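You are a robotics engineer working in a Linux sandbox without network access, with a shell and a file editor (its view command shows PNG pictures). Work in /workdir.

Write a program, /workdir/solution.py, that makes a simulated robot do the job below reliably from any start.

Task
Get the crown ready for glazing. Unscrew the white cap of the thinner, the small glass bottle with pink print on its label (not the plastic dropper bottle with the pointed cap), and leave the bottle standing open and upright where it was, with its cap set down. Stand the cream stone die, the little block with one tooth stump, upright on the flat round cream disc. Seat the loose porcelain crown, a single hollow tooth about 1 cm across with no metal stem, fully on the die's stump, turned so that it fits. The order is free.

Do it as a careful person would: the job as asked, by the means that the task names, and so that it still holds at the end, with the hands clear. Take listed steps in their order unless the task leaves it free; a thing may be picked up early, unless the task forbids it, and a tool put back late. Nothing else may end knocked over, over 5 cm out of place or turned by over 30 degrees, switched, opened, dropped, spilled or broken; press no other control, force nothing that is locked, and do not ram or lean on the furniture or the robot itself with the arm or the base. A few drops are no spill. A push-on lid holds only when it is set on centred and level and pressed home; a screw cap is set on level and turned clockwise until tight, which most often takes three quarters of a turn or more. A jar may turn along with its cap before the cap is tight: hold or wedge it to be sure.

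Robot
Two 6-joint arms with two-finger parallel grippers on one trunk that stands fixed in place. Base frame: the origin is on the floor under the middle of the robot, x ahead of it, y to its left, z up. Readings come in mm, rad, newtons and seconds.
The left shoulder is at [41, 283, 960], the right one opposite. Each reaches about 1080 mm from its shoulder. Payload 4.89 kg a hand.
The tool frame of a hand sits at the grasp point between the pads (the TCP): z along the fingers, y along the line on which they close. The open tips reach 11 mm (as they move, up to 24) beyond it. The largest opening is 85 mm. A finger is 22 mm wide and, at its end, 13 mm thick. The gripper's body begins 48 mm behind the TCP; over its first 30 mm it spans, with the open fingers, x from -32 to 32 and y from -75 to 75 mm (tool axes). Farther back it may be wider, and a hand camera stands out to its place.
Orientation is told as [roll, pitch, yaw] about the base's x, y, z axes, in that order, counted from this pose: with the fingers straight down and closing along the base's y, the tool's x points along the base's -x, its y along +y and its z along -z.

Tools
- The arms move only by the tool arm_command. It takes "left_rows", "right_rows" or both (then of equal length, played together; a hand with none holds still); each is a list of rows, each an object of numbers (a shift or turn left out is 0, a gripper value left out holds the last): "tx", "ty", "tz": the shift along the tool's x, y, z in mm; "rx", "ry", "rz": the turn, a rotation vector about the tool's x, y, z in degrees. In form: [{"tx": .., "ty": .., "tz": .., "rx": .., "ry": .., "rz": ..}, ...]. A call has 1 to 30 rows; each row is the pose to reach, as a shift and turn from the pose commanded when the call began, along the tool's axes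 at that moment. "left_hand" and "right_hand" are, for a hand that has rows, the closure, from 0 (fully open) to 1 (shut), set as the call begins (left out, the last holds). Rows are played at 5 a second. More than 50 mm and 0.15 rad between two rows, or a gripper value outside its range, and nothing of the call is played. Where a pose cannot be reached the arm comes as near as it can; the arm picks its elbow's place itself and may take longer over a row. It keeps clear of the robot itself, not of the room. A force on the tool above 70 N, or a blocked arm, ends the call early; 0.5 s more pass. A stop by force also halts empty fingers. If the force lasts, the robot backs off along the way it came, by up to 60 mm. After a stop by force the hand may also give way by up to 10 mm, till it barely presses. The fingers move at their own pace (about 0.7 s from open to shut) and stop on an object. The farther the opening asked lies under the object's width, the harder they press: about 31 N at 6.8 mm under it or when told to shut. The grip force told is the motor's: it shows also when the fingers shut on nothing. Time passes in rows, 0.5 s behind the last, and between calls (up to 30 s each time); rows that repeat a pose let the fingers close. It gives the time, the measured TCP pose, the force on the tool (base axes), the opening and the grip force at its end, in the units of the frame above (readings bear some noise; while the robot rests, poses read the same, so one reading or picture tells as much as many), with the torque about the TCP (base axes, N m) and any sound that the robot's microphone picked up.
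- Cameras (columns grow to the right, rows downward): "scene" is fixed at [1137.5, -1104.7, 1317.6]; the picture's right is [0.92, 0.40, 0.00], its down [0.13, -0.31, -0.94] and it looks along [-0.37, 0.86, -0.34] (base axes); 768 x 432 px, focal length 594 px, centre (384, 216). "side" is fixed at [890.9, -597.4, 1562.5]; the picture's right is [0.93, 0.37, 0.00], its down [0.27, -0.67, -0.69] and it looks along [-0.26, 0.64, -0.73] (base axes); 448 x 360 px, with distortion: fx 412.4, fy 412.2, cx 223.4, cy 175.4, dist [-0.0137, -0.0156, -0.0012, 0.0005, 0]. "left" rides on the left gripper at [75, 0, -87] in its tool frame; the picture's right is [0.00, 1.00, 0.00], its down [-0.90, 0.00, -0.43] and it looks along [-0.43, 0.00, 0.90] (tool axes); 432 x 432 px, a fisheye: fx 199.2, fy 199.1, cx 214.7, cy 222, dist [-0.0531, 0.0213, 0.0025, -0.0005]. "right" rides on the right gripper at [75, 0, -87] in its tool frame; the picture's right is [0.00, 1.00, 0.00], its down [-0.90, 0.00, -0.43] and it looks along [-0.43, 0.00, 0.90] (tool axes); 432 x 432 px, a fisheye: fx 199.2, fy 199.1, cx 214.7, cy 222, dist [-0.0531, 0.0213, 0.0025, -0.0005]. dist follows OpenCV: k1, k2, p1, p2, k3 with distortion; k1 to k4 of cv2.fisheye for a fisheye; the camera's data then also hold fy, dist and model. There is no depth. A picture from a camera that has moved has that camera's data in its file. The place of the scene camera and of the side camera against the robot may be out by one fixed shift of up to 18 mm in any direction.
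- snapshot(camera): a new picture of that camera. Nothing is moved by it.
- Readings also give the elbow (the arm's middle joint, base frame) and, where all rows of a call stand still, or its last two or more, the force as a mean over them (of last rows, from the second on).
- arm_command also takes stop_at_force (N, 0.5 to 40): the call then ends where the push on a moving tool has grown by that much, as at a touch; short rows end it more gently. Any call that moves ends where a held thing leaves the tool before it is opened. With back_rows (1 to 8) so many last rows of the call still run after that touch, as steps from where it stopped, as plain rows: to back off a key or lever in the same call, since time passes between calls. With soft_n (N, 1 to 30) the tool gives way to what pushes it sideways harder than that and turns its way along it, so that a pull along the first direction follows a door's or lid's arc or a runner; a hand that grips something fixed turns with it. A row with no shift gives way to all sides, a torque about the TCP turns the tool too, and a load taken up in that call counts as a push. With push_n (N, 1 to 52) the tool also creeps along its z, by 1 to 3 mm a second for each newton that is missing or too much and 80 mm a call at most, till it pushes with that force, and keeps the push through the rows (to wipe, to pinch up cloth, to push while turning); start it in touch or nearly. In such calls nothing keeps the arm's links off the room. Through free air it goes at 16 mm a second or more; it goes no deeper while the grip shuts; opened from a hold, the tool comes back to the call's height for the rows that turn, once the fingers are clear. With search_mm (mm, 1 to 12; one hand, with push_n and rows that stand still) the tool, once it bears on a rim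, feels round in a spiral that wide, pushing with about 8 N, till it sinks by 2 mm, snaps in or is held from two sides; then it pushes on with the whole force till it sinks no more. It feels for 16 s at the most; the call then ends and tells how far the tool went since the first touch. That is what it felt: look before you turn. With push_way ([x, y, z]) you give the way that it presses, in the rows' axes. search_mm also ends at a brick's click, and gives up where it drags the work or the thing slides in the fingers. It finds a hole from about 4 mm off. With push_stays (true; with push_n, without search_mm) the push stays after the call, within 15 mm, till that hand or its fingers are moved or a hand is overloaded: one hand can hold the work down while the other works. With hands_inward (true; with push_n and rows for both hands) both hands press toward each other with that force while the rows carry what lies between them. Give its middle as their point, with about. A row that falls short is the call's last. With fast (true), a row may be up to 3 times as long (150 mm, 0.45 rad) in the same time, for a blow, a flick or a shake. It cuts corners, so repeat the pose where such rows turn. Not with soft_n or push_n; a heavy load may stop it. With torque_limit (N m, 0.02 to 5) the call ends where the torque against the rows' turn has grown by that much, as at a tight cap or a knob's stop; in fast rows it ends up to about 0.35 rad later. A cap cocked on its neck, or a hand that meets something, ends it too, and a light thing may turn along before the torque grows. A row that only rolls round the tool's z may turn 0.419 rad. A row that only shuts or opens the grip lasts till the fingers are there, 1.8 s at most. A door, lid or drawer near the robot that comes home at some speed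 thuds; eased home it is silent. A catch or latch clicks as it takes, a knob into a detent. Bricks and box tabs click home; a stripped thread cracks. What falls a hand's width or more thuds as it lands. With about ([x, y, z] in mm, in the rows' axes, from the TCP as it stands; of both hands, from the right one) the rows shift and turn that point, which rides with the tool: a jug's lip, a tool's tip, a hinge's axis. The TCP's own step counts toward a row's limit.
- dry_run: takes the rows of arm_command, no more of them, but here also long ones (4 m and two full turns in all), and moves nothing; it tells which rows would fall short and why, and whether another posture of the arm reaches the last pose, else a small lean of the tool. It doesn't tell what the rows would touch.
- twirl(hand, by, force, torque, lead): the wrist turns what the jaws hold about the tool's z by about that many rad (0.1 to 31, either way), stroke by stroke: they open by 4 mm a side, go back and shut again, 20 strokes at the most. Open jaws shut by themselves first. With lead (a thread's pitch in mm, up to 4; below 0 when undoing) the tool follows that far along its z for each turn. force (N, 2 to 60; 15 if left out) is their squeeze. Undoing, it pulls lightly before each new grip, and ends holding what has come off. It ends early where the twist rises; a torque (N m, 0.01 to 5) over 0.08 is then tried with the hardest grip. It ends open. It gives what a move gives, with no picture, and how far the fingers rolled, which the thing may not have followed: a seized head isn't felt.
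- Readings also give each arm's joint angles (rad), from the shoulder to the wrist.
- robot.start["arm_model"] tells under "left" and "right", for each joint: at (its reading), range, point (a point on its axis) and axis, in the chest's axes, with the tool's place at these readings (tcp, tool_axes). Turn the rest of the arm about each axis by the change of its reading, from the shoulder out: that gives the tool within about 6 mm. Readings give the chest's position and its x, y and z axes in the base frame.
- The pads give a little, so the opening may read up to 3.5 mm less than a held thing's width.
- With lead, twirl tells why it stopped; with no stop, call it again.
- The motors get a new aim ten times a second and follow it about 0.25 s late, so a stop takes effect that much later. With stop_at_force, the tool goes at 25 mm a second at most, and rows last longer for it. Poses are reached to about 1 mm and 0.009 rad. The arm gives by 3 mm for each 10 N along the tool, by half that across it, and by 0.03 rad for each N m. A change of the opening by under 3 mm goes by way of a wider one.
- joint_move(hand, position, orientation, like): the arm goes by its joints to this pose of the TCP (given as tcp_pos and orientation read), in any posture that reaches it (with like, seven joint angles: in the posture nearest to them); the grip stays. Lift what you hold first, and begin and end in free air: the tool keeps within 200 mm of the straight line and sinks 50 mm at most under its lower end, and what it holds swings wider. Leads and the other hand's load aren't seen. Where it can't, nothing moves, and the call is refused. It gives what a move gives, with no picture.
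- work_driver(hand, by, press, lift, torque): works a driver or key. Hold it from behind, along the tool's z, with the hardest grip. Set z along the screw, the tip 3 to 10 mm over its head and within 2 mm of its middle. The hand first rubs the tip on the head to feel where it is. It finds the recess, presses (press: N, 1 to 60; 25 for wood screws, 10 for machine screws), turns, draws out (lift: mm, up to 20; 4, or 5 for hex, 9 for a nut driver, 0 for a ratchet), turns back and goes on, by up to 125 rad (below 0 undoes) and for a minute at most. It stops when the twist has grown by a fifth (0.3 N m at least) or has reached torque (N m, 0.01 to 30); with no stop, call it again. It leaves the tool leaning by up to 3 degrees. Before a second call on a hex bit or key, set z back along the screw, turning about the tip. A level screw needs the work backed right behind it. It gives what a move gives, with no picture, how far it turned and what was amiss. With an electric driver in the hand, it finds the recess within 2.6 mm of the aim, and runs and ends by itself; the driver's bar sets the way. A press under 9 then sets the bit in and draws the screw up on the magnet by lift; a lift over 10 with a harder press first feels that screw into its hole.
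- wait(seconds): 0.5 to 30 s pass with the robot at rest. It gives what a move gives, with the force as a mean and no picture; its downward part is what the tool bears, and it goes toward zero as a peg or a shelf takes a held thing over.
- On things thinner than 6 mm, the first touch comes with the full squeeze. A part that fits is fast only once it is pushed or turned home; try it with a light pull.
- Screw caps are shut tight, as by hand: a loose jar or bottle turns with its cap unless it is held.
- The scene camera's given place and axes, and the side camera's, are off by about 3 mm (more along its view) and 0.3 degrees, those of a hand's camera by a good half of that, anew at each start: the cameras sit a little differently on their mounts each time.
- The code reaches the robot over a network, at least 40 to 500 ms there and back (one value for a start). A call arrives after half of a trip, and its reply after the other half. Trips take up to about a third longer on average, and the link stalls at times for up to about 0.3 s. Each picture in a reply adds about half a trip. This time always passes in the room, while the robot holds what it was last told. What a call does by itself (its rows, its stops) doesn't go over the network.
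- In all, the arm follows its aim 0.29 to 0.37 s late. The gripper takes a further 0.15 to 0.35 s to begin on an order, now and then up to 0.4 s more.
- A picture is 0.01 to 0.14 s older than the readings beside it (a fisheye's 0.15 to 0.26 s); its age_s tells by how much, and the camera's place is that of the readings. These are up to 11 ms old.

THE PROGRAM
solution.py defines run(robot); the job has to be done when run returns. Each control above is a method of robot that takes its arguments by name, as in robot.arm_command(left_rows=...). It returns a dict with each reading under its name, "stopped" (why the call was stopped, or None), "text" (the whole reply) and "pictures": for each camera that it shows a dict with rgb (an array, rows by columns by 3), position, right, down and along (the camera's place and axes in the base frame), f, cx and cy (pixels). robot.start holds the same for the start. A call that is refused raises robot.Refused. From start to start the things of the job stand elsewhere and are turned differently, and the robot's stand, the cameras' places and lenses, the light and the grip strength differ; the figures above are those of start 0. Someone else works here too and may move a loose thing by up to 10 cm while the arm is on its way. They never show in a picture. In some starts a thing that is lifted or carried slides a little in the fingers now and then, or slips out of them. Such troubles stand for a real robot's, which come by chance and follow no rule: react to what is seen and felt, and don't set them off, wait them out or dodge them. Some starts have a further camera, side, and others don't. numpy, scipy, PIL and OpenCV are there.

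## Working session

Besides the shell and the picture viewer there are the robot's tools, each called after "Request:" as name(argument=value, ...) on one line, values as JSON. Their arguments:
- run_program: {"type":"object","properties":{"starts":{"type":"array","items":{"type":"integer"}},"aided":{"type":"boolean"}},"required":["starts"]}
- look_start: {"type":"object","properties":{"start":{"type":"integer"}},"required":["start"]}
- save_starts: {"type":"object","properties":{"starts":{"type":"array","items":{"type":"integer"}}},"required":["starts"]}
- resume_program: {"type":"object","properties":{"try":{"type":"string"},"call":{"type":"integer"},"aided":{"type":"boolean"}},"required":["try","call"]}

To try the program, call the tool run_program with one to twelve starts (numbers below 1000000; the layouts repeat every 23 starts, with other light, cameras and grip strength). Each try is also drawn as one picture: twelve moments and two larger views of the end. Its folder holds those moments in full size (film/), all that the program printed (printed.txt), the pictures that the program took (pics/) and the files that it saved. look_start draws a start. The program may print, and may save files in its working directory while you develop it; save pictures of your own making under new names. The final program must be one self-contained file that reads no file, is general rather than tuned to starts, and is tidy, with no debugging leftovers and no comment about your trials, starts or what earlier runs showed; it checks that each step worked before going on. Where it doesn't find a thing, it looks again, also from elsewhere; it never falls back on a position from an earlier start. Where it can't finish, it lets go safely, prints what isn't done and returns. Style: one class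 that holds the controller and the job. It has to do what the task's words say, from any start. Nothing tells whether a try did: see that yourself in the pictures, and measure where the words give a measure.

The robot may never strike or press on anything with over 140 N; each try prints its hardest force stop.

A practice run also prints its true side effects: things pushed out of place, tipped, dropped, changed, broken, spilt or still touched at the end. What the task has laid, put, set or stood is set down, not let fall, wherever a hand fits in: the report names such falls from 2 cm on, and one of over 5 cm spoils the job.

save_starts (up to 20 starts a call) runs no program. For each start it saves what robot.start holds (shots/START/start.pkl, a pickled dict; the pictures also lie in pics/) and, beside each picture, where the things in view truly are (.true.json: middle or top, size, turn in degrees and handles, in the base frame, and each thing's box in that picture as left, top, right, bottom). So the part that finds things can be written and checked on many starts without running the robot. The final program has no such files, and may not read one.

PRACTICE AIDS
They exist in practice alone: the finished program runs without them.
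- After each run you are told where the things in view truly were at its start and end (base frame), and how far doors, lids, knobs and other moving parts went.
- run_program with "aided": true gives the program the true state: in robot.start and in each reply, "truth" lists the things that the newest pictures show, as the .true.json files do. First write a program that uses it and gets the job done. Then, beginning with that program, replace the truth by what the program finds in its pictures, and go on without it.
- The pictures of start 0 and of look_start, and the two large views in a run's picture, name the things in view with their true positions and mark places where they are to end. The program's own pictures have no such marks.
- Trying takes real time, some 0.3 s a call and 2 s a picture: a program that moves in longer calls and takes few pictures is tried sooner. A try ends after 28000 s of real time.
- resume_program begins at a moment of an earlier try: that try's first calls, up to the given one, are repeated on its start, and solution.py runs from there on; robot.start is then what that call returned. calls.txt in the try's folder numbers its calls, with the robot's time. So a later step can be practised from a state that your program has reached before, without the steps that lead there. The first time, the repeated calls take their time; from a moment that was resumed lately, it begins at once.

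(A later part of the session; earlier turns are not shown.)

```bash
cd /workdir; wc -l job.py dev.py; cat job.py
```

```text
 1015 job.py
   59 dev.py
 1074 total
"""Get the crown ready for glazing: seat it on the die, stand the die on the disc, open the thinner.

Lengths are in mm and angles in degrees. A hand's pose is [x, y, z, yaw, tilt]: the fingers point
down, leaning by tilt toward yaw, and close across that direction. A thing's place is [x, y, yaw].
"""
import itertools

import cv2
import numpy as np
from scipy.spatial.transform import Rotation

SHOULDERS = {"left": np.array([60.0, 420.0]), "right": np.array([60.0, -420.0])}
CAMERA = np.array([75.0, 0.0, -87.0])
LEFT_REST = np.array([330.0, 380.0, 1000.0, 0.0, 0.0])
RIGHT_REST = np.array([600.0, -200.0, 1060.0, 0.0, 0.0])
WRIST_BACK = 242.0      # from the TCP to the middle of the wrist
WRIST_REACH = 897.0     # from the shoulder to the wrist, seen from above
TIP = 24.0              # from the TCP to the tips of nearly shut fingers
NARROW = 28.0           # the right hand's usual opening
CRUISE = 54.0           # the TCP's height over the bench: clears low things and stays under the lamp

DIE_OUTLINE = np.array([
    (-20.8, -16), (-10, -15.7), (-5, -16.3), (1, -17.7), (8, -18.2), (16.5, -19), (16.5, -16), (18.5, -15),
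    (18.5, -10), (19.5, -4.5), (16.7, -1), (16, 4.5), (14.5, 9), (12.8, 13), (10, 13.3), (7, 17), (2.5, 18.3),
    (-2, 16.3), (-6, 16), (-10, 15), (-13, 15.5), (-13.5, 13), (-17, 9.5), (-18, 5.5), (-21.5, 2.5), (-22, -1),
    (-21, -5.5), (-21.5, -8), (-20, -11)])
STUMP = np.array([-9.6, 3.8])           # in the die's own axes; the crown fits when both have one yaw
STUMP_FOOT = 18.0
SEATED_TOP = 28.0       # the top of the seated crown over the die's foot
CROWN_GRIP = 1.5        # the finger tips' height over the crown's lower rim
DIE_GRIP = 2.5          # and over the die's foot
CAP_PITCH = 4.0
GOOD_FIT = 0.66         # how well a shape must fit a picture
SURE_LEAD = 0.05        # and by how much better than when turned otherwise
DIE_GRIPS = [(np.array([1.5, 0.3]), -7, 35.5), (np.array([-1.3, -4.0]), 90, 41.5)]    # middle, turn, width
FISSURES = np.array([92, 2, 182, -58, -118])    # the grooves in the crown's top, by their yaw

# radius and height bound a thing; layers are (height, scale) of its rim; level is the height it is
# measured at; blob is (height, a radius it fills, a radius it does not fill) in a view from above.
SHAPES = {
    "crown": dict(radius=5.0, height=10.0, level=7.0, blob=(6, 2, 8), layers=[(0, 0.72), (3, 0.9), (6.5, 1), (9, 0.75)]),
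    "die": dict(radius=25.0, height=25.0, level=12.0, blob=(12, 10, 26), layers=[(0, 0.93), (12, 1)]),
    "disc": dict(radius=28.0, height=8.0, level=8.0, blob=(8, 22, 34), layers=[(0, 1), (8, 1)]),
    "bottle": dict(radius=12.5, height=67.0, level=50.0, blob=(66, 6, 16),
                   layers=[(3, 1), (10, 1), (17, 1), (24, 1), (31, 1), (38, 1), (44, 1), (66.5, 0.76)]),
    "open bottle": dict(radius=12.5, height=64.0, level=50.0,
                        layers=[(3, 1), (10, 1), (17, 1), (24, 1), (31, 1), (38, 1), (44, 1), (48, 0.9)]),
    "cap": dict(radius=9.5, height=14.0, level=14.0, blob=(14, 6, 14), layers=[(0, 1), (14, 1)]),
}


class Job:
    def __init__(self, robot):
        self.robot = robot
        self.state = dict(robot.start)
        self.at = {hand: np.r_[self.state[hand + "_tcp_pos"], 0.0, 0.0] for hand in SHOULDERS}
        self.aim = {hand: self.measured(hand) for hand in SHOULDERS}    # what rows are counted from
        self.rests = dict.fromkeys(SHOULDERS, 0)
        self.inland = self.edge = self.top = 0.0    # the bench: yaw and distance of its front edge, height
        self.things = {}
        self.foot = dict.fromkeys(SHAPES, 0.0)
        self.crown_leads = []
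        self.clutter = np.zeros((0, 4))
        self.held = None
        self.left_way = []
        self.done = set()
        self.surveys = 0
        self.mount_rows = [np.c_[np.diag(1 / np.array([1.5, 1.5, 2.0, 0.003, 0.003, 0.003])), np.zeros(6)]]
        self.mount = np.zeros(6)

    # ------------------------------------------------------------------ geometry

    @staticmethod
    def heading(yaw):
        return np.stack([np.cos(np.radians(yaw)), np.sin(np.radians(yaw))], axis=-1)

    @staticmethod
    def bearing(offset):
        return np.degrees(np.arctan2(offset[1], offset[0]))

    @staticmethod
    def wrap(angle):
        return (angle + 180) % 360 - 180

    def turned(self, points, yaw):
        return points @ self.heading(np.array([yaw, yaw + 90]))

    @staticmethod
    def axes(pose):
        return Rotation.from_euler("ZY", [pose[3], -pose[4]], degrees=True).as_matrix() * [-1, 1, -1]

    def pose(self, place, height, yaw, tilt, beyond=TIP):
        """The pose that puts the point `beyond` the TCP at this place and height over the bench."""
        pose = np.r_[place[:2], self.top + height, yaw, tilt]
        pose[:3] -= beyond * self.axes(pose)[:, 2]
        return pose

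    @staticmethod
    def raised(pose, by):
        return pose + [0, 0, by, 0, 0]

    def spot(self, along, inland):
        """A point given along the bench's front edge and inland from it."""
        return (np.multiply.outer(along, self.heading(self.inland - 90))
                + np.multiply.outer(self.edge + inland, self.heading(self.inland)))

    def along(self, place):
        return place[:2] @ self.heading(self.inland - 90)

    def depth(self, place):
        return place[:2] @ self.heading(self.inland) - self.edge

    # ------------------------------------------------------------------ planning

    def body(self, pose, opening):
        """The hand as balls: centres and radii."""
        tip, half = np.interp(opening, [20, 43, 85], [TIP, 22, 11]), opening / 2
        side = [(x, half + 6.5, tip - back, 7) for x in (-5, 5) for back in (7, 18, 29)]
        side += [(0, half + 15, tip - 44, 13), (0, half / 2 + 36, -38, 15), (0, 54, -58, 21), (0, 48, -85, 24)]
        balls = np.array(side + [(x, -y, z, r) for x, y, z, r in side] + [
            (0, 0, -80, 36), (80, 0, -99, 19), (50, 0, -110, 18), (-43, 0, -106, 24), (0, 0, -140, 48), (0, 0, -200, 48)])
        return pose[:3] + balls[:, :3] @ self.axes(pose).T, balls[:, 3]

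    def wrist(self, pose):
        return pose[:3] - WRIST_BACK * self.axes(pose)[:, 2]

    @staticmethod
    def stretch(place):
        return np.linalg.norm(place[:2] - SHOULDERS["right"])

    def reaches(self, hand, pose, slack=0.0):
        offset = self.wrist(pose)[:2] - SHOULDERS[hand]
        return np.linalg.norm(offset) < WRIST_REACH + slack and abs(pose[3] - self.bearing(offset) + 10) < 162 + slack

    def room(self, hand, poses, opening=None, apart_from=()):
        """The least gap, up to 12 mm, between the hand with its load and what stands on the bench."""
        opening = self.state[hand + "_grip_width"] if opening is None else opening
        centres, radii = map(np.concatenate, zip(*(self.body(pose, opening) for pose in poses)))
        if hand == "right" and self.held:
            ring = self.heading(np.arange(0, 720, 45)) * (SHAPES[self.held]["radius"] - 3) * np.repeat([[1], [0.4]], 8, axis=0)
            load = [pose[:3] + TIP * self.axes(pose)[:, 2] + np.r_[point, 0] for pose in poses for point in ring]
            centres, radii = np.r_[centres, load], np.r_[radii, np.full(len(load), 3)]
        known = [(*place[:2], SHAPES[kind]["radius"], self.foot[kind] + self.standing(kind))
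                 for kind, place in self.things.items() if kind != self.held and kind not in apart_from]
        gaps = [12.0]
        for posts, floor in ((np.reshape(known, (-1, 4)), -np.inf), (self.clutter, 2.5)):
            posts = posts[((posts[:, :2] > centres[:, :2].min(0) - 90) & (posts[:, :2] < centres[:, :2].max(0) + 90)).all(1)]
            for centre, radius in zip(centres, radii):
                aside = np.linalg.norm(posts[:, :2] - centre[:2], axis=1) - posts[:, 2]
                gap = np.hypot(aside.clip(0), (centre[2] - self.top - posts[:, 3]).clip(0)).min(initial=99) - radius
                gaps.append(max(gap, floor + gap / 100))
        return min(gaps)

    def stays_low(self, pose):
        """Whether the wrist keeps under the lamp. It may rise at the bench's edge, and from there to the bottle and the disc."""
        wrist = self.wrist(pose)
        lanes = {"bottle": 150, "open bottle": 150, "disc": 90}
        return wrist[2] < self.top + CRUISE + WRIST_BACK + 2 or self.depth(wrist) < 45 or any(
            np.hypot(self.along(wrist) - self.along(place), max(self.depth(wrist) - self.depth(place), 0)) < lanes.get(kind, 0)
            for kind, place in self.things.items())

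    @staticmethod
    def spread(corners, step=40.0):
        """Rows through the corners, slowing at the start and the end of each leg."""
        poses = []
        for a, b in zip(corners, corners[1:]):
            size = max(np.linalg.norm((b - a)[:3]) / step, np.linalg.norm((b - a)[3:]) / 7.5)
            share = np.linspace(0, 1, int(size * 1.25) + 2)[1:]
            poses += list(a + np.outer(share - np.sin(2 * np.pi * share) / (8 * np.pi), b - a))
        return poses

    def routes(self, start, goal):
        """Ways from start to goal: straight across if that is free, else round by the bench's edge."""
        def lifted(pose, least):
            return np.r_[pose[:2], max(pose[2], least), pose[3:]]

        def gate(pose, like, shift):
            return np.r_[self.spot(self.along(pose) + shift, -30), like[2:]]

        for least in (min(start[2], goal[2]), self.top + CRUISE, self.top + 110):
            first, last = lifted(start, least), lifted(goal, least)
            yield [first, last, goal]
            yield [first, np.r_[first[:2], last[2:]], last, goal]
            yield [first, np.r_[last[:2], first[2:]], last, goal]
            for out, back in itertools.product((0, -130, 130), repeat=2):
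                yield [first, gate(first, first, out), gate(last, last, back), last, goal]

    # ------------------------------------------------------------------ motion

    def call(self, name, **arguments):
        reply = getattr(self.robot, name)(**arguments)
        self.state.update(reply)
        return reply

    def measured(self, hand):
        turn = Rotation.from_euler("xyz", self.state[hand + "_orientation"]).as_matrix() * [-1, 1, -1]
        return np.array(self.state[hand + "_tcp_pos"], float), turn

    def rows(self, hand, poses):
        (place, turn), last, rows = self.aim[hand], np.zeros(3), []
        for pose in poses:
            short = Rotation.from_matrix(turn.T @ self.axes(pose)).as_rotvec(degrees=True)
            long = short * (1 - 360 / max(np.linalg.norm(short), 1))
            last = long if np.linalg.norm(long - last) < np.linalg.norm(short - last) - 90 else short
            rows.append(dict(zip(("tx", "ty", "tz", "rx", "ry", "rz"), np.r_[(pose[:3] - place) @ turn, last].tolist())))
        return rows

    def take_reading(self, hand):
        """Go on from where the hand is, after it has been stopped or has given way."""
        place, turn = self.aim[hand] = self.measured(hand)
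        yaw = self.at[hand][3] + self.wrap(self.bearing([turn[1, 1], -turn[0, 1]]) - self.at[hand][3])
        self.at[hand], self.rests[hand] = np.r_[place, yaw, self.bearing(-turn[2, ::-2])], 0

    def play(self, hand, poses, **options):
        """Play the poses; False if the arm stopped or fell short."""
        for first in range(0, len(poses), 30):
            part = poses[first:first + 30]
            reply = self.call("arm_command", **{hand + "_rows": self.rows(hand, part)}, **options)
            place, turn = self.measured(hand)
            if (reply["stopped"] or np.linalg.norm(place - part[-1][:3]) > 12
                    or Rotation.from_matrix(turn.T @ self.axes(part[-1])).magnitude() > 0.06):
                self.at[hand] = min(part, key=lambda pose: np.linalg.norm(pose[:3] - place)
                                    + 100 * np.linalg.norm(self.axes(pose) - turn))
                self.take_reading(hand)
                return False
            self.at[hand], self.aim[hand] = part[-1], (part[-1][:3], self.axes(part[-1]))
        return True

    def move(self, hand, *corners, step=40.0, **options):
        if not self.play(hand, self.spread([self.at[hand], *corners], step), **options):
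            raise RuntimeError(f"the {hand} arm was stopped on its way ({self.state['stopped']})")

    def feel(self, hand, goal, force=3.0, step=1.5):
        """Creep toward the goal; True if something was met."""
        count = int(np.linalg.norm((goal - self.at[hand])[:3]) / step) + 1
        return not self.play(hand, list(np.linspace(self.at[hand], goal, count + 1)[1:]), stop_at_force=force)

    def can_follow(self, hand, poses):
        rows = self.rows(hand, poses[::-(len(poses) // 30 + 1)][::-1])
        return "every row is in reach" in self.robot.dry_run(**{hand + "_rows": rows})["text"]

    def try_travel(self, hand, goal):
        """Take the hand to the goal by the first free way that the arm can follow; False if there is none."""
        wanted = min(self.room(hand, [self.at[hand]]), self.room(hand, [goal]), 7.0) - 0.5
        tight = []
        for corners in self.routes(self.at[hand], goal):
            corners = [b for a, b in zip([self.at[hand]] + corners, corners) if np.abs(b - a).max() > 0.01]
            if not corners:
                return True
            poses = self.spread([self.at[hand], *corners], 20)
            if not all(self.stays_low(pose) and self.reaches(hand, pose, slack=8) for pose in poses):
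                continue
            room = self.room(hand, poses)
            if room < wanted:
                tight.append((room, corners, poses))
            elif self.can_follow(hand, poses):
                self.move(hand, *corners)
                return True
        for room, corners, poses in sorted(tight, key=lambda way: -way[0]):
            if room > 2 and self.can_follow(hand, poses):
                self.move(hand, *corners)
                return True
        return False

    def travel(self, hand, goal):
        if not self.try_travel(hand, goal):
            raise RuntimeError(f"there is no free way for the {hand} hand")

    def settle(self, hand):
        """Let the hand come to rest in free air, and average its small misses into the aim."""
        for _ in range(5):
            before = self.measured(hand)[0]
            self.call("wait", seconds=0.5)
            if np.linalg.norm(self.measured(hand)[0] - before) < 0.25:
                break
        self.rests[hand] = min(self.rests[hand] + 1, 5)
        (place, turn), (aim, aimed) = self.measured(hand), self.aim[hand]
        self.aim[hand] = aim + (place - aim) / self.rests[hand], turn if self.rests[hand] == 1 else aimed

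    def grip(self, hand, opening):
        self.call("arm_command", **{hand + "_rows": [{}] * 3, hand + "_hand": 1 - opening / 85})
        return self.state[hand + "_grip_width"]

    # ------------------------------------------------------------------ pictures
< truncated lines 289-750 >
..., 2 * radius + 5), self.raised(pose, self.standing(kind) + 8))
        self.things[kind] = np.r_[place, 0.0]

    def check_crown(self):
        """Feel with the shut finger tips whether the crown's top is as high as when it is fully seated."""
        here, top = self.at["right"][3], self.foot["die"] + SEATED_TOP
        options = [(room - tilt / 2 - abs(pose[3] - here) / 30, pose)     # leaning tips meet it with their lower corner
                   for tilt, yaw in itertools.product((0, 10, 20, 30), here + np.arange(-180, 180, 30))
                   for pose, room in self.upright_poses(self.stump() + (9 if tilt else 0) * self.heading(yaw), top, [yaw], tilt, 0, ["die"])]
        _, pose = self.best(options, "the crown cannot be reached")
        self.travel("right", self.raised(pose, 3.5))
        self.grip("right", 0)
        self.feel("right", self.raised(pose, -5), step=1.0)
        miss = self.measured("right")[0][2] - pose[2]
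        self.move("right", self.raised(pose, 3.5), step=15)
        self.grip("right", NARROW)
        if abs(miss) > 1.5:
            self.done.remove("crown")
            raise RuntimeError("the crown is not felt at its seated height")

    def let_go(self):
        """After a trouble: put down what is still held, and take both hands clear of the work."""
        self.take_reading("right")
        if self.held and self.grip("right", 0) < 5:
            self.things[self.held], self.held = np.r_[self.tips()[:2], 0.0], None
        if not self.held:
            self.grip("right", max(NARROW, min(self.state["right_grip_width"] + 8, 60)))
        if self.tips()[2] < CRUISE - TIP or self.left_way:
            self.move("right", self.raised(self.at["right"], 25 if self.left_way else CRUISE - TIP - self.tips()[2]), step=15)
        self.free_left()
        if self.held:
            self.set_down()
        self.grip("right", NARROW)

    # ------------------------------------------------------------------ the job

    def prepare(self):
        self.move("left", LEFT_REST)
        if not self.find_edge([self.robot.start["pictures"][hand] for hand in SHOULDERS]):
            self.move("right", RIGHT_REST)
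            if not self.find_edge([self.look(hand) for hand in SHOULDERS]):
                raise RuntimeError("the bench's edge was not found")
        self.survey()

    def stump(self):
        die = self.things["die"]
        return die[:2] + self.turned(STUMP, die[2])

    def seating_poses(self, turn, tilt):
        """Poses that hold the crown seated, if it was gripped at this turn from its own yaw."""
        return self.upright_poses(self.stump(), self.foot["die"] + STUMP_FOOT + CROWN_GRIP,
                                  [self.things["die"][2] + turn], tilt, 20, ["die", "crown"])

    def crown_grasps(self):
        """The ways to grip the crown so that it can be seated: merit, pose, and turn from the crown's yaw."""
        crown = self.things["crown"]
        return [(min(room, seat_room) - tilt / 3 - (abs(pose[3] - 25) + abs(seat[3] - 25)) / 150, pose, turn)
                for tilt in (0, 10, 20) for turn in (0, 90, 180, 270)
                for pose, room in self.upright_poses(crown, CROWN_GRIP, [crown[2] + turn], tilt, NARROW, ["crown"])
                for seat, seat_room in self.seating_poses(turn, tilt)]

    def die_grasps(self):
        """The ways to grip the die: merit, pose, width, turn from the die's yaw, and offset from its middle."""
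        die = self.things["die"]
        return [(room - tilt / 3 - abs(pose[3] - self.at["right"][3]) / 90 - width / 4, pose, width, turn + flip,
                 self.turned(middle, -turn - flip))
                for tilt, (middle, turn, width), flip in itertools.product(range(0, 41, 10), DIE_GRIPS, (0, 180))
                for pose, room in self.upright_poses(die[:2] + self.turned(middle, die[2]), DIE_GRIP, [die[2] + turn + flip],
                                                     tilt, width + 18, ["die"])]

    def seat_crown(self):
        die, crown = self.locate("die"), self.locate("crown")
        if "die" not in self.done and (self.stretch(die) > 915 or not self.crown_grasps()):
            _, pose, width, _, _ = self.best(self.die_grasps(), "the die cannot be gripped")
            self.pick("die", pose, width + 18, width)
            self.set_down()
            self.locate("die")
        _, pose, turn = self.best(self.crown_grasps(), "the crown cannot be brought to the stump")
        tips = self.pick("crown", pose, NARROW, 10.0)
        ahead = (crown - tips)[:2] @ self.heading(pose[3])      # where the crown lies along the pads
        lift = self.top + tips[2] - (pose[2] + TIP * self.axes(pose)[2, 2])
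        self.confirm("die", within=4)
        _, seat = self.best([(room, seat) for seat, room in self.seating_poses(turn, pose[4])], "the stump cannot be reached")
        seat = seat + np.r_[-ahead * self.heading(seat[3]), lift, 0, 0]
        self.travel("right", self.raised(seat, 11))
        self.settle("right")
        snapped = self.insert(seat)
        self.things.pop("crown")
        self.done.add("crown")
        self.release(20, self.raised(seat, 12))
        self.grip("right", NARROW)
        if not snapped:
            self.check_crown()

    def insert(self, seat):
        """Lower the crown until it is home; True if it snapped in. Where it stops short, try again a little aside."""
        nudges = [(0, 0), (1.8, 0), (-1.8, 0), (0, 1.6), (0, -1.6), (3.6, 0), (-3.6, 0), (1.8, 1.6), (-1.8, -1.6), (1.8, -1.6),
                  (-1.8, 1.6), (5.4, 0), (-5.4, 0)]
        for nudge in self.turned(np.array(nudges), seat[3]):
            goal = seat + np.r_[nudge, 0, 0, 0]
            self.move("right", np.r_[goal[:2], self.at["right"][2:]])
            if not self.feel("right", self.raised(goal, -5), force=4, step=0.7):
                raise RuntimeError("the crown did not meet the stump")
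            snapped = "snap" in self.state["text"]
            if not snapped and self.at["right"][2] < seat[2] + 4.5:
                down = (-self.axes(seat)[2]).tolist()
                snapped = "snap" in self.call("arm_command", right_rows=[{}] * 8, push_n=10, push_way=down)["text"]
                self.take_reading("right")
            if self.state["right_grip_width"] < 5:
                raise RuntimeError("the crown has left the fingers")
            if snapped or abs(self.at["right"][2] - seat[2]) < 1:
                return snapped
            self.move("right", self.raised(goal, max(11, self.at["right"][2] - seat[2] + 3)), step=10)
        raise RuntimeError("the crown did not slide onto the stump")

    def stand_die(self):
        self.confirm("disc")
        self.confirm("die")
        options = [(merit + max(room for _, room in places) / 2, pose, width, turn, middle)
                   for merit, pose, width, turn, middle in self.die_grasps()
                   if (places := self.die_poses(middle, pose[4], width + 18))]
        _, pose, width, turn, middle = self.best(options, "the die cannot be brought to the disc")
        self.pick("die", pose, width + 18, width)
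        disc = self.confirm("disc")
        options = [(room - abs(goal[3] - self.at["right"][3]) / 40, goal) for goal, room in self.die_poses(middle, pose[4], width + 18)]
        _, goal = self.best(options, "the disc cannot be reached")
        self.travel("right", self.raised(goal, 14))
        self.settle("right")
        if not self.feel("right", self.raised(goal, -7)) or self.state["right_grip_width"] < width - 5:
            raise RuntimeError("the die did not come to stand on the disc")
        self.release(width + 18, self.raised(goal, self.standing("die") + 6))
        self.grip("right", NARROW)
        self.things["die"], self.foot["die"] = np.r_[disc[:2], self.wrap(goal[3] - turn)], SHAPES["disc"]["height"]
        if not self.stands("disc"):
            self.foot["die"] = 0.0
            raise RuntimeError("the disc is not seen under the die")
        self.done |= {"die", "disc"}
        if "crown" in self.done:
            self.check_crown()

    def die_poses(self, middle, tilt, opening):
        """Poses that stand the die on the disc, if it is gripped this far from its middle."""
        return [option for yaw in range(-180, 180, 20) for option in self.upright_poses(
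            self.things["disc"][:2] + self.turned(middle, yaw), SHAPES["disc"]["height"] + DIE_GRIP, [yaw], tilt, opening,
            ["die", "disc"])]

    def bottle_grips(self, place):
        """The left hand's pose on the bottle, and the tilt and yaws of the right hand's strokes on the cap."""
        options = []
        for side, tilt in itertools.product(range(-120, -45, 10), (12, 18, 24, 30, 36)):
            hold = self.pose(place, 18, side, 50, beyond=16)
            room = self.room("left", [hold, self.pose(place, 18, side, 50, beyond=50)], 47, ["bottle"])
            yaws = [yaw for yaw in range(side + 145, side + 216, 5) if self.reaches("right", self.pose(place, 75, yaw, tilt))]
            if len(yaws) > 4 and room > 2 and self.reaches("left", hold):
                options.append((len(yaws) + room / 2 - tilt / 4 - ((side + 82) / 16) ** 2, hold, tilt, np.array(yaws)))
        return self.best(options, "the hands cannot meet at the bottle")[1:]

    def hold_bottle(self):
        place = self.locate("bottle")
        hold, tilt, yaws = self.bottle_grips(place)
        before = self.pose(place, 18, hold[3], hold[4], beyond=86)
        self.travel("right", self.lookout(place))
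        along, depth = self.along(before), self.depth(before)
        for back, inland in ((340, 40), (300, 70), (400, 70), (260, 20)):
            way = [LEFT_REST, np.r_[self.spot(along - back, inland), self.top + 120, self.inland - 80, 30],
                   np.r_[self.spot(along - 180, depth - 35), self.top + 95, self.inland - 110, 50], before]
            if self.room("left", self.spread(way, 20), 47) > 2 and self.can_follow("left", self.spread(way)):
                break
        else:
            raise RuntimeError("there is no free way for the left hand")
        self.left_way = way[:1]
        for corner in way[1:]:
            self.move("left", corner, left_hand=1 - 47 / 85)
            self.left_way.append(corner)
        seen = self.glance("bottle", place)
        if seen is None or np.linalg.norm((seen - place)[:2]) > 8:
            raise RuntimeError("the bottle is no longer where it was")
        self.move("left", self.pose(place, 18, hold[3], hold[4], beyond=45), step=20)
        self.settle("left")
        if self.feel("left", hold, force=4, step=5):
            raise RuntimeError("the left hand met something on its way to the bottle")
        self.settle("left")
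        if abs(self.grip("left", 0) - 24.5) > 3:
            raise RuntimeError("the bottle was not where the fingers shut")
        self.play("left", [self.raised(hold, -2)] * 2)
        return place, tilt, yaws

    def free_left(self):
        """Let go of the bottle and take the left hand back the way it came."""
        if self.left_way:
            self.grip("left", 47)
            self.move("left", self.left_way[-1], step=15)
            self.move("left", *self.left_way[::-1])
            self.left_way = []

    def unscrew(self, place, tilt, yaws):
        """Turn the cap stroke by stroke until a light pull lifts it off."""
        height = 53.3 + 11 * np.sin(np.radians(tilt))
        self.travel("right", self.pose(place, 76, yaws[0], tilt))
        self.settle("right")
        if self.feel("right", self.pose(place, height, yaws[0], tilt), force=4, step=3):
            raise RuntimeError("the fingers met something on their way to the cap")
        rise = CAP_PITCH * np.ptp(yaws) / 360
        for _ in range(int(900 / np.ptp(yaws))):
            if abs(self.grip("right", 0) - 18.5) > 2.5:
                raise RuntimeError("the cap was not where the fingers shut")
            stroke = [self.pose(place, height + rise * (yaw - yaws[0]) / np.ptp(yaws), yaw, tilt) for yaw in yaws]
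            if not self.play("right", stroke[1:] + [self.raised(stroke[-1], 2)] + [self.raised(stroke[-1], 4)] * 5):
                raise RuntimeError("a stroke on the cap was stopped")
            if self.state["right_wrist_force"][2] > -2:
                if not self.feel("right", self.raised(stroke[-1], 24), force=5, step=2):
                    self.held = "cap"
                    self.things["open bottle"] = self.things.pop("bottle")
                    self.done.add("bottle")
                    return
            self.play("right", [stroke[-1]])
            self.grip("right", NARROW)
            height += 0.6 * rise
            self.play("right", [self.pose(place, height, yaw, tilt) for yaw in yaws[::-1]])
        raise RuntimeError("the cap did not come off")

    def open_thinner(self):
        self.unscrew(*self.hold_bottle())
        self.free_left()

    def lay_cap(self):
        """Set the cap down beside the bottle; if it has slipped from the fingers, fetch it first."""
        if "bottle" not in self.done:
            return
        if not self.held:
            cap = self.locate("cap")
            options = [(room - tilt / 3, pose) for tilt in (0, 15, 30) for pose, room in self.upright_poses(
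                cap, 2, range(-180, 180, 30), tilt, NARROW, ["cap"])]
            self.pick("cap", self.best(options, "the cap cannot be reached")[1], NARROW, 18.5)
        self.set_down()
        if self.sight("cap") is None:
            raise RuntimeError("the cap is not seen where it was set down")
        self.done.add("cap")

    def check_bottle(self):
        if "bottle" in self.done and self.stands("open bottle"):
            self.done.add("open bottle")

    def attempt(self, step):
        """Run one step; after a trouble, say what it was and let go. True if the step went through."""
        for action in (step, self.let_go):
            try:
                action()
                return action is step
            except (RuntimeError, self.robot.Refused) as trouble:
                print(f"{action.__name__}: {trouble}")
        return False

    def work(self):
        steps = {"crown": (self.seat_crown, "the crown is not seated on the die"),
                 "die": (self.stand_die, "the die does not stand on the disc"),
                 "bottle": (self.open_thinner, "the thinner is not open"),
                 "cap": (self.lay_cap, "its cap is not set down"),
                 "open bottle": (self.check_bottle, "the open bottle is not seen standing where it was")}
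        tries = dict.fromkeys(steps, 4 if self.attempt(self.prepare) else 0)
        while pending := [kind for kind in steps if tries[kind] and kind not in self.done]:
            tries[pending[0]] -= 1
            self.attempt(steps[pending[0]][0])
        for kind, (_, lack) in steps.items():
            if kind not in self.done:
                print("Not done:", lack)


def run(robot):
    Job(robot).work()
```

```bash
cd /workdir; cat dev.py; ls runs | tail -20
```

```text
import pickle,sys
np.set_printoptions(precision=1,suppress=True,linewidth=200)
class Dev(Job):
    def __init__(s,robot):
        super().__init__(robot); s.log=[]; s.truth={}; s.tag=''; s.f=open('dev.txt','w'); s.first={}
        s.take(robot.start)
    def say(s,*a): print(round(s.state['time_s']),*a,file=s.f,flush=True)
    def take(s,r):
        for t in r.get('truth',[]) or []:
            o=s.truth.get(t['name'])
            if o and 'lamp' in t['name'] and o!=t and {k:v for k,v in o.items() if k!='box'}!={k:v for k,v in t.items() if k!='box'}: s.say('  LAMP',t['name'],t['centre'])
            if o and t['name'] in NAMES.values() and not (t['name']=='lid' and s.left_way) and (np.abs(np.subtract(o['centre'],t['centre'])).max()>2 or abs(o.get('tilt',0)-t.get('tilt',0))>3): s.say('  moved',t['name'],o['centre'],'->',t['centre'],t.get('yaw'),t.get('tilt'),'held',s.held,'tips',s.tips())
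            s.truth[t['name']]=t
    def call(s,name,**a):
        w=s.state['right_grip_width']; r=super().call(name,**a); s.take(r)
        heard=[l for l in r.get('text','').split('\n') if l.startswith('heard')]
        if heard or (r.get('stopped') and 'as was asked' not in r['stopped']): s.say('  !',heard,(r.get('stopped') or '')[:110],'tips',s.tips(),'held',s.held)
        if s.held and 'right_hand' not in a and abs(w-s.state['right_grip_width'])>0.8: s.say('  width',w,s.state['right_grip_width'],'tips',s.tips())
        return r
    def look(s,hand='right'):
        p=super().look(hand); s.tag=sys._getframe(1).f_code.co_name+' '+str(sys._getframe(1).f_locals.get('kind',''))
        s.log.append(dict(tag=s.tag,cam=hand,pic={k:v for k,v in p.items() if k not in('light','free')},at=s.at[hand].copy(),bench=(s.inland,s.edge,s.top),truth={k:v for k,v in s.truth.items() if k in NAMES.values()},t=s.state['time_s'],w=s.state[hand+'_grip_width'],held=s.held,mount=s.mount,foot=dict(s.foot)))
        return p
    def tr(s,k):
        t=s.truth.get(NAMES[k])
        return np.zeros(3) if t is None else np.r_[t['centre'][:2],t.get('yaw',0)]
    def err(s,k,p):
        if p is None: return None
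        e=p-s.tr(k); return np.r_[e[:2],s.wrap(e[2])] if k in('die','crown') else e[:2]
    def inspect(s,kind,guess):
        r=super().inspect(kind,guess); s.say('inspect',kind,s.err(kind,r),'mount',(s.mount*[1,1,1,1e3,1e3,1e3])); return r
    def glance(s,kind,guess):
        r=super().glance(kind,guess); s.say('glance',kind,s.err(kind,r)); return r
    def match(s,p,kind,*a,**k):
        r=super().match(p,kind,*a,**k)
        if sys._getframe(1).f_code.co_name in('inspect','glance'): s.say('  m',kind,'#%d'%(len(s.log)-1),s.at['right'][3:].round(),s.err(kind,r[0]),round(r[1],2),round(r[2],2))
        return r
    def survey(s):
        super().survey(); s.say('survey',{k:s.err(k,v).round().tolist() for k,v in s.things.items()},'top',round(s.top,1))
    def feel(s,hand,goal,force=3.,step=1.5):
        r=super().feel(hand,goal,force,step)
        s.say('feel',sys._getframe(1).f_code.co_name,r,'off goal',s.measured(hand)[0]-goal[:3],'F',s.state[hand+'_wrist_force']); return r
    def grip(s,h,o):
        r=super().grip(h,o)
        if o==0: s.say('grip',h,r,s.at[h])
        return r
    def attempt(s,step):
        s.say('==',step.__name__)
        try: return super().attempt(step)
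        finally: s.save()
    def let_go(s): s.say('== let go'); super().let_go()
    def save(s): pickle.dump(s.log,open('log.pkl','wb'))
NAMES={'crown':'porcelain crown','die':'stone die','disc':'flat firing disc','bottle':'thinner bottle','open bottle':'thinner bottle','cap':'lid'}
def run(robot):
    j=Dev(robot)
    try: j.work()
    finally: j.save()
016_start19
016_start2
016_start22
016_start4
017_start1
018_start4
019_start100
019_start101
019_start102
019_start103
019_start92
019_start93
019_start94
019_start95
019_start96
019_start97
019_start98
019_start99
020_start99
021_start99
```

```bash
cd /workdir; sed -n 285,520p job.py
```

```text
    def look(self, hand="right"):
        self.settle(hand)
        picture = dict(self.call("snapshot", camera=hand)["pictures"][hand])
        picture["frame"] = np.array([picture["right"], picture["down"], picture["along"]])
        picture["light"] = picture["rgb"][..., 1:].mean(axis=2).astype(np.float32)
        free = cv2.circle(np.zeros(picture["light"].shape, np.uint8), (216, 216), 205, 1, -1)
        for centre, radius in zip(*self.body(self.at[hand], self.state[hand + "_grip_width"])):
            offset = centre - picture["position"]
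            if offset @ picture["along"] > 30:
                size = picture["f"] * (radius + 2) / np.linalg.norm(offset)
                cv2.circle(free, self.pixels(picture, centre).astype(int).tolist(), int(size), 0, -1)
        picture["free"] = free
        return picture

    @staticmethod
    def pixels(picture, points):
        local = (points - picture["position"]) @ picture["frame"].T
        aside = np.linalg.norm(local[..., :2], axis=-1, keepdims=True) + 1e-9
        angle = np.arctan2(aside, local[..., 2:])
        flat = local[..., :2] / aside * angle * np.polyval([*picture["dist"][::-1], 1], angle ** 2)
        return (flat * [picture["f"], picture["fy"]] + [picture["cx"], picture["cy"]]).astype(np.float32)

    @staticmethod
    def rays(picture, pixels):
        flat = (pixels - [picture["cx"], picture["cy"]]) / [picture["f"], picture["fy"]]
        angle = bent = np.linalg.norm(flat, axis=-1, keepdims=True) + 1e-9
        for _ in range(8):
            angle = bent / np.polyval([*picture["dist"][::-1], 1], angle ** 2)
        local = np.concatenate([flat * np.sin(angle) / bent, np.cos(angle)], axis=-1)
        return local @ np.array([picture["right"], picture["down"], picture["along"]])

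    def from_above(self, picture, grid, height, layer="light"):
        """The picture laid on a level grid of places, and where on it the view is free."""
        points = np.dstack([grid, np.full(grid.shape[:2], self.top + height)])
        pixels, offset = self.pixels(picture, points), points - picture["position"]
        steep = np.linalg.norm(offset[..., :2], axis=-1) < -1.7 * offset[..., 2]
        return (cv2.remap(picture[layer], pixels, None, cv2.INTER_CUBIC).clip(0),
                cv2.remap(picture["free"], pixels, None, cv2.INTER_NEAREST) * steep)

    @staticmethod
    def wood(rgb):
        return cv2.inRange(cv2.cvtColor(cv2.GaussianBlur(rgb, (3, 3), 0), cv2.COLOR_RGB2HSV), (5, 110, 60), (19, 255, 255))

    def find_edge(self, pictures):
        """Fit the line, and roughly the height, of the bench's wooden front edge to two pictures."""
        borders = []
        for picture in pictures:
            wood = self.wood(picture["rgb"])
            soft = cv2.GaussianBlur(wood.astype(np.float32), (0, 0), 1.5)
            rim = wood > cv2.erode(wood, None)
            inward = np.stack([cv2.Sobel(soft, -1, 1, 0)[rim], cv2.Sobel(soft, -1, 0, 1)[rim]], axis=1)
            inward /= np.linalg.norm(inward, axis=1, keepdims=True) + 1e-6
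            pixels = np.argwhere(rim)[:, ::-1]
            rays = np.array([self.rays(picture, pixels + shift) for shift in (0, inward[:, ::-1] * [-1, 1], -inward)])
            rays = rays[:, rays[0, :, 2] < -0.5]
            here, onward, outward = rays[..., :2] / -rays[..., 2:]
            normal = (onward - here)[:, ::-1] * [-1, 1]
            normal *= np.sign(((outward - here) * normal).sum(axis=1, keepdims=True))
            borders.append((picture["position"], here, normal / (np.linalg.norm(normal, axis=1, keepdims=True) + 1e-12)))
        best, bins = (0, 0, 0, 0), np.arange(150, 800, 3.0)
        for yaw in range(-90, 91):
            inland = self.heading(yaw)
            slopes = [(eye, here[normal @ inland > 0.9] @ inland) for eye, here, normal in borders]
            if min(len(slope) for _, slope in slopes) < 30:
                continue
            for top in range(650, 900, 5):
                votes = np.prod([np.convolve(np.histogram(eye[:2] @ inland + slope * (eye[2] - top), bins)[0], [1, 1, 1], "same")
                                 for eye, slope in slopes], axis=0)
                best = max(best, (votes.max(), yaw, bins[votes.argmax()] + 1.5, top))
        _, self.inland, self.edge, self.top = best
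        return best[0] > 2000

    def rim(self, kind):
        if kind == "die":
            loop = np.r_[DIE_OUTLINE, DIE_OUTLINE[:1]]
            run = np.r_[0, np.linalg.norm(np.diff(loop, axis=0), axis=1).cumsum()]
            return np.stack([np.interp(np.linspace(0, run[-1], 72, endpoint=False), run, side) for side in loop.T], axis=1)
        ring = self.heading(np.arange(0, 360, 10))
        power = 3 if kind == "crown" else 2
        return SHAPES[kind]["radius"] * ring / np.linalg.norm(ring, power, axis=1, keepdims=True)

    def marks(self, kind, place, eye):
        """Where a thing's outline and grooves show from the eye: points round its middle, normals, groove flags."""
        shape, floor = SHAPES[kind], self.top + self.foot[kind]
        offset = eye[:2] - place[:2]

        def shown(points, height):
            return offset + (points - offset) * (eye[2] - floor - shape["level"]) / (eye[2] - floor - height)

        rim = self.turned(self.rim(kind), place[2] if kind in ("die", "crown") else self.bearing(offset))
        normals = (np.roll(rim, -1, axis=0) - np.roll(rim, 1, axis=0))[:, ::-1] * [1, -1]
        normals /= np.linalg.norm(normals, axis=1, keepdims=True)
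        points = np.array([shown(rim * scale, height) for height, scale in shape["layers"]])
        outward = (points * normals).sum(axis=-1)
        outermost = outward > outward.max(axis=0) - (0.3 if "bottle" in kind else 1e-6)
        points, normals = points[outermost], np.broadcast_to(normals, points.shape)[outermost]
        edges = len(points)
        if kind == "crown":
            yaws, radii = np.repeat(FISSURES, 5) + place[2], np.tile(np.linspace(1.4, 3.6, 5), 5)
            points = np.r_[points, shown(self.heading(yaws) * radii[:, None], 8.3)]
            normals = np.r_[normals, self.heading(yaws + 90)]
        return points, normals, np.arange(len(points)) >= edges

    def match(self, picture, kind, guess, reach):
        """Fit a thing's shape to one picture near the guess. Gives its place, how well it fits,
        and by how much that beats every other way of turning it."""
        eye, level = picture["position"], self.foot[kind] + SHAPES[kind]["level"]
        cell = 0.6 * np.linalg.norm(eye - np.r_[guess[:2], self.top + level]) / picture["f"]
        yaws = guess[2] + (np.arange(0, 360, 6.0) if kind in ("die", "crown") else np.zeros(1))
        models = [(points * scale, normals, groove)
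                  for points, normals, groove in (self.marks(kind, np.r_[guess[:2], yaw], eye) for yaw in yaws)
                  for scale in (0.955, 1, 1.045)]
        span = int(reach / cell) + 1
        half = int(max(np.abs(model[0]).max() for model in models) / cell) + span + 12
        line = np.arange(-half, half + 1) * cell
        light, free = self.from_above(picture, guess[:2] + np.dstack(np.meshgrid(line, line, indexing="ij")), level)
        light = np.log(light + 15)
        light = (cv2.GaussianBlur(light, (0, 0), 0.8) - cv2.GaussianBlur(light, (0, 0), 8)) * free

        def strength(inner, middle, outer, groove):
            return np.where(groove, 2 * (inner + outer - 2 * middle), np.maximum(inner - outer, 0.7 * (outer - inner)))

        windows = np.lib.stride_tricks.sliding_window_view(light, (2 * span + 1,) * 2)
        scores = np.array([
            np.tanh(strength(*(windows[tuple(np.round(points / cell + out * normals).astype(int).T + half - span)]
                               for out in (-2.5, 0, 2.5)), groove[:, None, None]) / 0.3).mean(axis=0)
            for points, normals, groove in models]).reshape(len(yaws), 3, 2 * span + 1, -1)
        turn, size, row, column = np.unravel_index(scores.argmax(), scores.shape)
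        place = np.r_[guess[:2] + (np.array([row, column]) - span) * cell, yaws[turn]]
        swell = 0.035 * (size - 1) * SHAPES[kind]["radius"]
        steps = np.arange(-5, 5.1, 0.5)
        for _ in range(4):
            points, normals, groove = self.marks(kind, place, eye)
            centres = (points + place[:2] - guess[:2] + normals * swell * ~groove[:, None]) / cell + half
            probes = [centres[:, None] + normals[:, None] * (steps + side * (1.5 + groove[:, None]))[..., None] for side in (-1, 0, 1)]
            profile = strength(*(cv2.remap(light, probe[..., ::-1].astype(np.float32), None, cv2.INTER_LINEAR)
                                 for probe in probes), groove[:, None]).clip(1e-6)
            best = (profile * np.exp(-steps ** 2 / 18)).argmax(axis=1)
            peak = profile[np.arange(len(best)), best]
            crest = (profile - 0.6 * peak[:, None]).clip(0) * (np.abs(steps - steps[best, None]) <= 3)
            miss = crest @ steps / crest.sum(axis=1)
            weight = np.tanh(peak / 0.2) / np.hypot(1, miss / 1.2)
            slopes = np.c_[normals, np.radians(points[:, 0] * normals[:, 1] - points[:, 1] * normals[:, 0]), ~groove]
            change = np.linalg.lstsq(np.r_[slopes * weight[:, None], np.diag([0.01, 0.01, 0.01, 0.7])],
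                                     np.r_[miss * cell * weight, 0, 0, 0, -0.7 * swell], rcond=None)[0]
            place, swell = place + change[:3], swell + change[3]
        rivals = scores[np.abs(self.wrap(yaws - yaws[turn])) > 30]
        lead = scores.max() - rivals.max() if rivals.size else SURE_LEAD
        return place, scores.max() + 2 * lead, lead

    def lever(self, picture, kind, place):
        """How a measured place shifts with each of the six errors of the camera's mount."""
        ray = np.r_[place[:2], self.top + self.foot[kind] + SHAPES[kind]["level"]] - picture["position"]
        moves = np.r_[picture["frame"], np.cross(picture["frame"], ray)].T
        return moves[:2] - np.outer(ray[:2] / ray[2], moves[2])

    def combine(self, kind, sightings, noise):
        """Merge the sightings of one thing, and learn the camera's mount from how they differ.
        Gives None if they do not agree."""
        places = np.array([place for _, place in sightings])
        table = np.array([np.c_[self.lever(picture, kind, place), -place[:2]] for picture, place in sightings])
        rows = self.mount_rows + [(table - table.mean(axis=0)).reshape(-1, 7) / noise]
        stack = np.concatenate(rows)
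        mount = np.linalg.lstsq(stack[:, :6], stack[:, 6], rcond=None)[0]
        points = places[:, :2] + table[..., :6] @ mount
        turns = self.wrap(places[:, 2] - places[0, 2]) * (kind in ("die", "crown"))
        if np.linalg.norm(points - points.mean(axis=0), axis=1).max() > 4 * noise or np.ptp(turns) > 14:
            return None
        self.mount_rows, self.mount = rows, mount
        return np.r_[points.mean(axis=0), self.wrap(places[0, 2] + turns.mean())]

    @staticmethod
    def kernel(radius, hole=-1.0):
        line = np.arange(-int(radius), int(radius) + 1)
        distance = np.hypot(line, line[:, None])
        return ((distance <= radius) & (distance > hole)).astype(np.uint8)

    def blobs(self, pictures, kind, count):
        """Places where several pictures show something bright of this thing's size, best first."""
        height, inner, outer = SHAPES[kind]["blob"]
        cell = 1.0 if kind == "crown" else 2.0
        stations = [self.along(picture["position"]) for picture in pictures]
        grid = self.spot(*np.meshgrid(np.arange(min(stations) - 150, max(stations) + 150, cell), np.arange(-30, 330, cell)))
        total, views = 0, 0.5
        for picture in pictures:
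            light, free = self.from_above(picture, grid, self.foot[kind] + height)
            light = cv2.GaussianBlur(np.log(light + 15), (0, 0), 1)
            ground = cv2.morphologyEx(light, cv2.MORPH_OPEN, self.kernel(outer / cell))
            rise = (light - ground) * free
            score = cv2.erode(rise, self.kernel(inner / cell))
            if kind == "crown":     # it is cream and lies alone; a shade tab has a stem beside it
                rgb = self.from_above(picture, grid, height, "rgb")[0] + 15.0
                cream = cv2.GaussianBlur(np.log(rgb[..., 0] / rgb[..., 2]), (0, 0), 2.5)
                score *= 1 + 3 * (cream - cv2.blur(cream, (31, 31))).clip(-0.1, 0.1)
                score = (score - cv2.dilate(rise, self.kernel(21, 12))).clip(-0.1)
            free = cv2.erode(free.astype(np.uint8), self.kernel(outer / cell))
            total = total + free * cv2.dilate(np.tanh(score), self.kernel(3 / cell))
            views = views + free * np.tanh(np.log(275) - ground)     # nothing stands out against the lamp's glare
        score, found = cv2.GaussianBlur(total / views, (0, 0), 1.5), []
        for other, place in self.things.items():
            score[np.linalg.norm(grid - place[:2], axis=-1) < SHAPES[other]["radius"] + 3] = -1
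        for _ in range(count):
            best = grid.reshape(-1, 2)[score.argmax()]
            found.append(np.r_[best, 0.0])
            score[np.linalg.norm(grid - best, axis=-1) < 1.5 * outer] = -1
        return found

    def pinkness(self, picture, place):
        """The share of pink in what the picture shows of a bottle's label at this place."""
        across = self.heading(self.bearing(place[:2] - picture["position"][:2]) + 90)
        points = np.array([[np.r_[place[:2] + side * across, self.top + height] for side in range(-9, 10, 2)]
                           for height in range(10, 52, 2)])
        red, green, blue = cv2.remap(picture["rgb"], self.pixels(picture, points), None, cv2.INTER_LINEAR).T + 5.0
        tint = np.log(red / green) - np.percentile(np.log(red / green), 20)
        return np.mean((tint > 0.15) & (blue > 0.85 * green))

    def recognise(self, pictures, kind):
        """The place of the blob that fits the thing's shape best, or None."""
        best_score, best = GOOD_FIT + 0.1, None
        for guess in self.blobs(pictures, kind, 8):
            near = sorted(pictures, key=lambda picture: np.linalg.norm(picture["position"][:2] - guess[:2]))[:4]
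            fits = sorted(((picture, *self.match(picture, kind, guess, 9)) for picture in near), key=lambda fit: -fit[2])[:2]
            places = [place[:2] + self.lever(picture, kind, place) @ self.mount for picture, place, _, _ in fits]
            score = (fits[0][2] + fits[1][2]) / 2
            pink = kind != "bottle" or max(self.pinkness(picture, place) for picture, place, _, _ in fits) > 0.04
            if score > best_score and pink and np.linalg.norm(places[0] - places[1]) < 10:
                best_score, best = score, np.r_[np.mean(places, axis=0), max(fits, key=lambda fit: fit[3])[1][2]]
        return best

    def map_clutter(self, pictures):
        """Bound the height of all else: a point is empty if some picture shows bare bench through it."""
        grid = self.spot(*np.meshgrid(np.arange(-100, 1300, 10.0), np.arange(15, 450, 10.0)))
        heights = np.full(grid.shape[:2], 160.0)
        for height in (100, 70, 45, 28, 14, 3):
            for picture in pictures:
```

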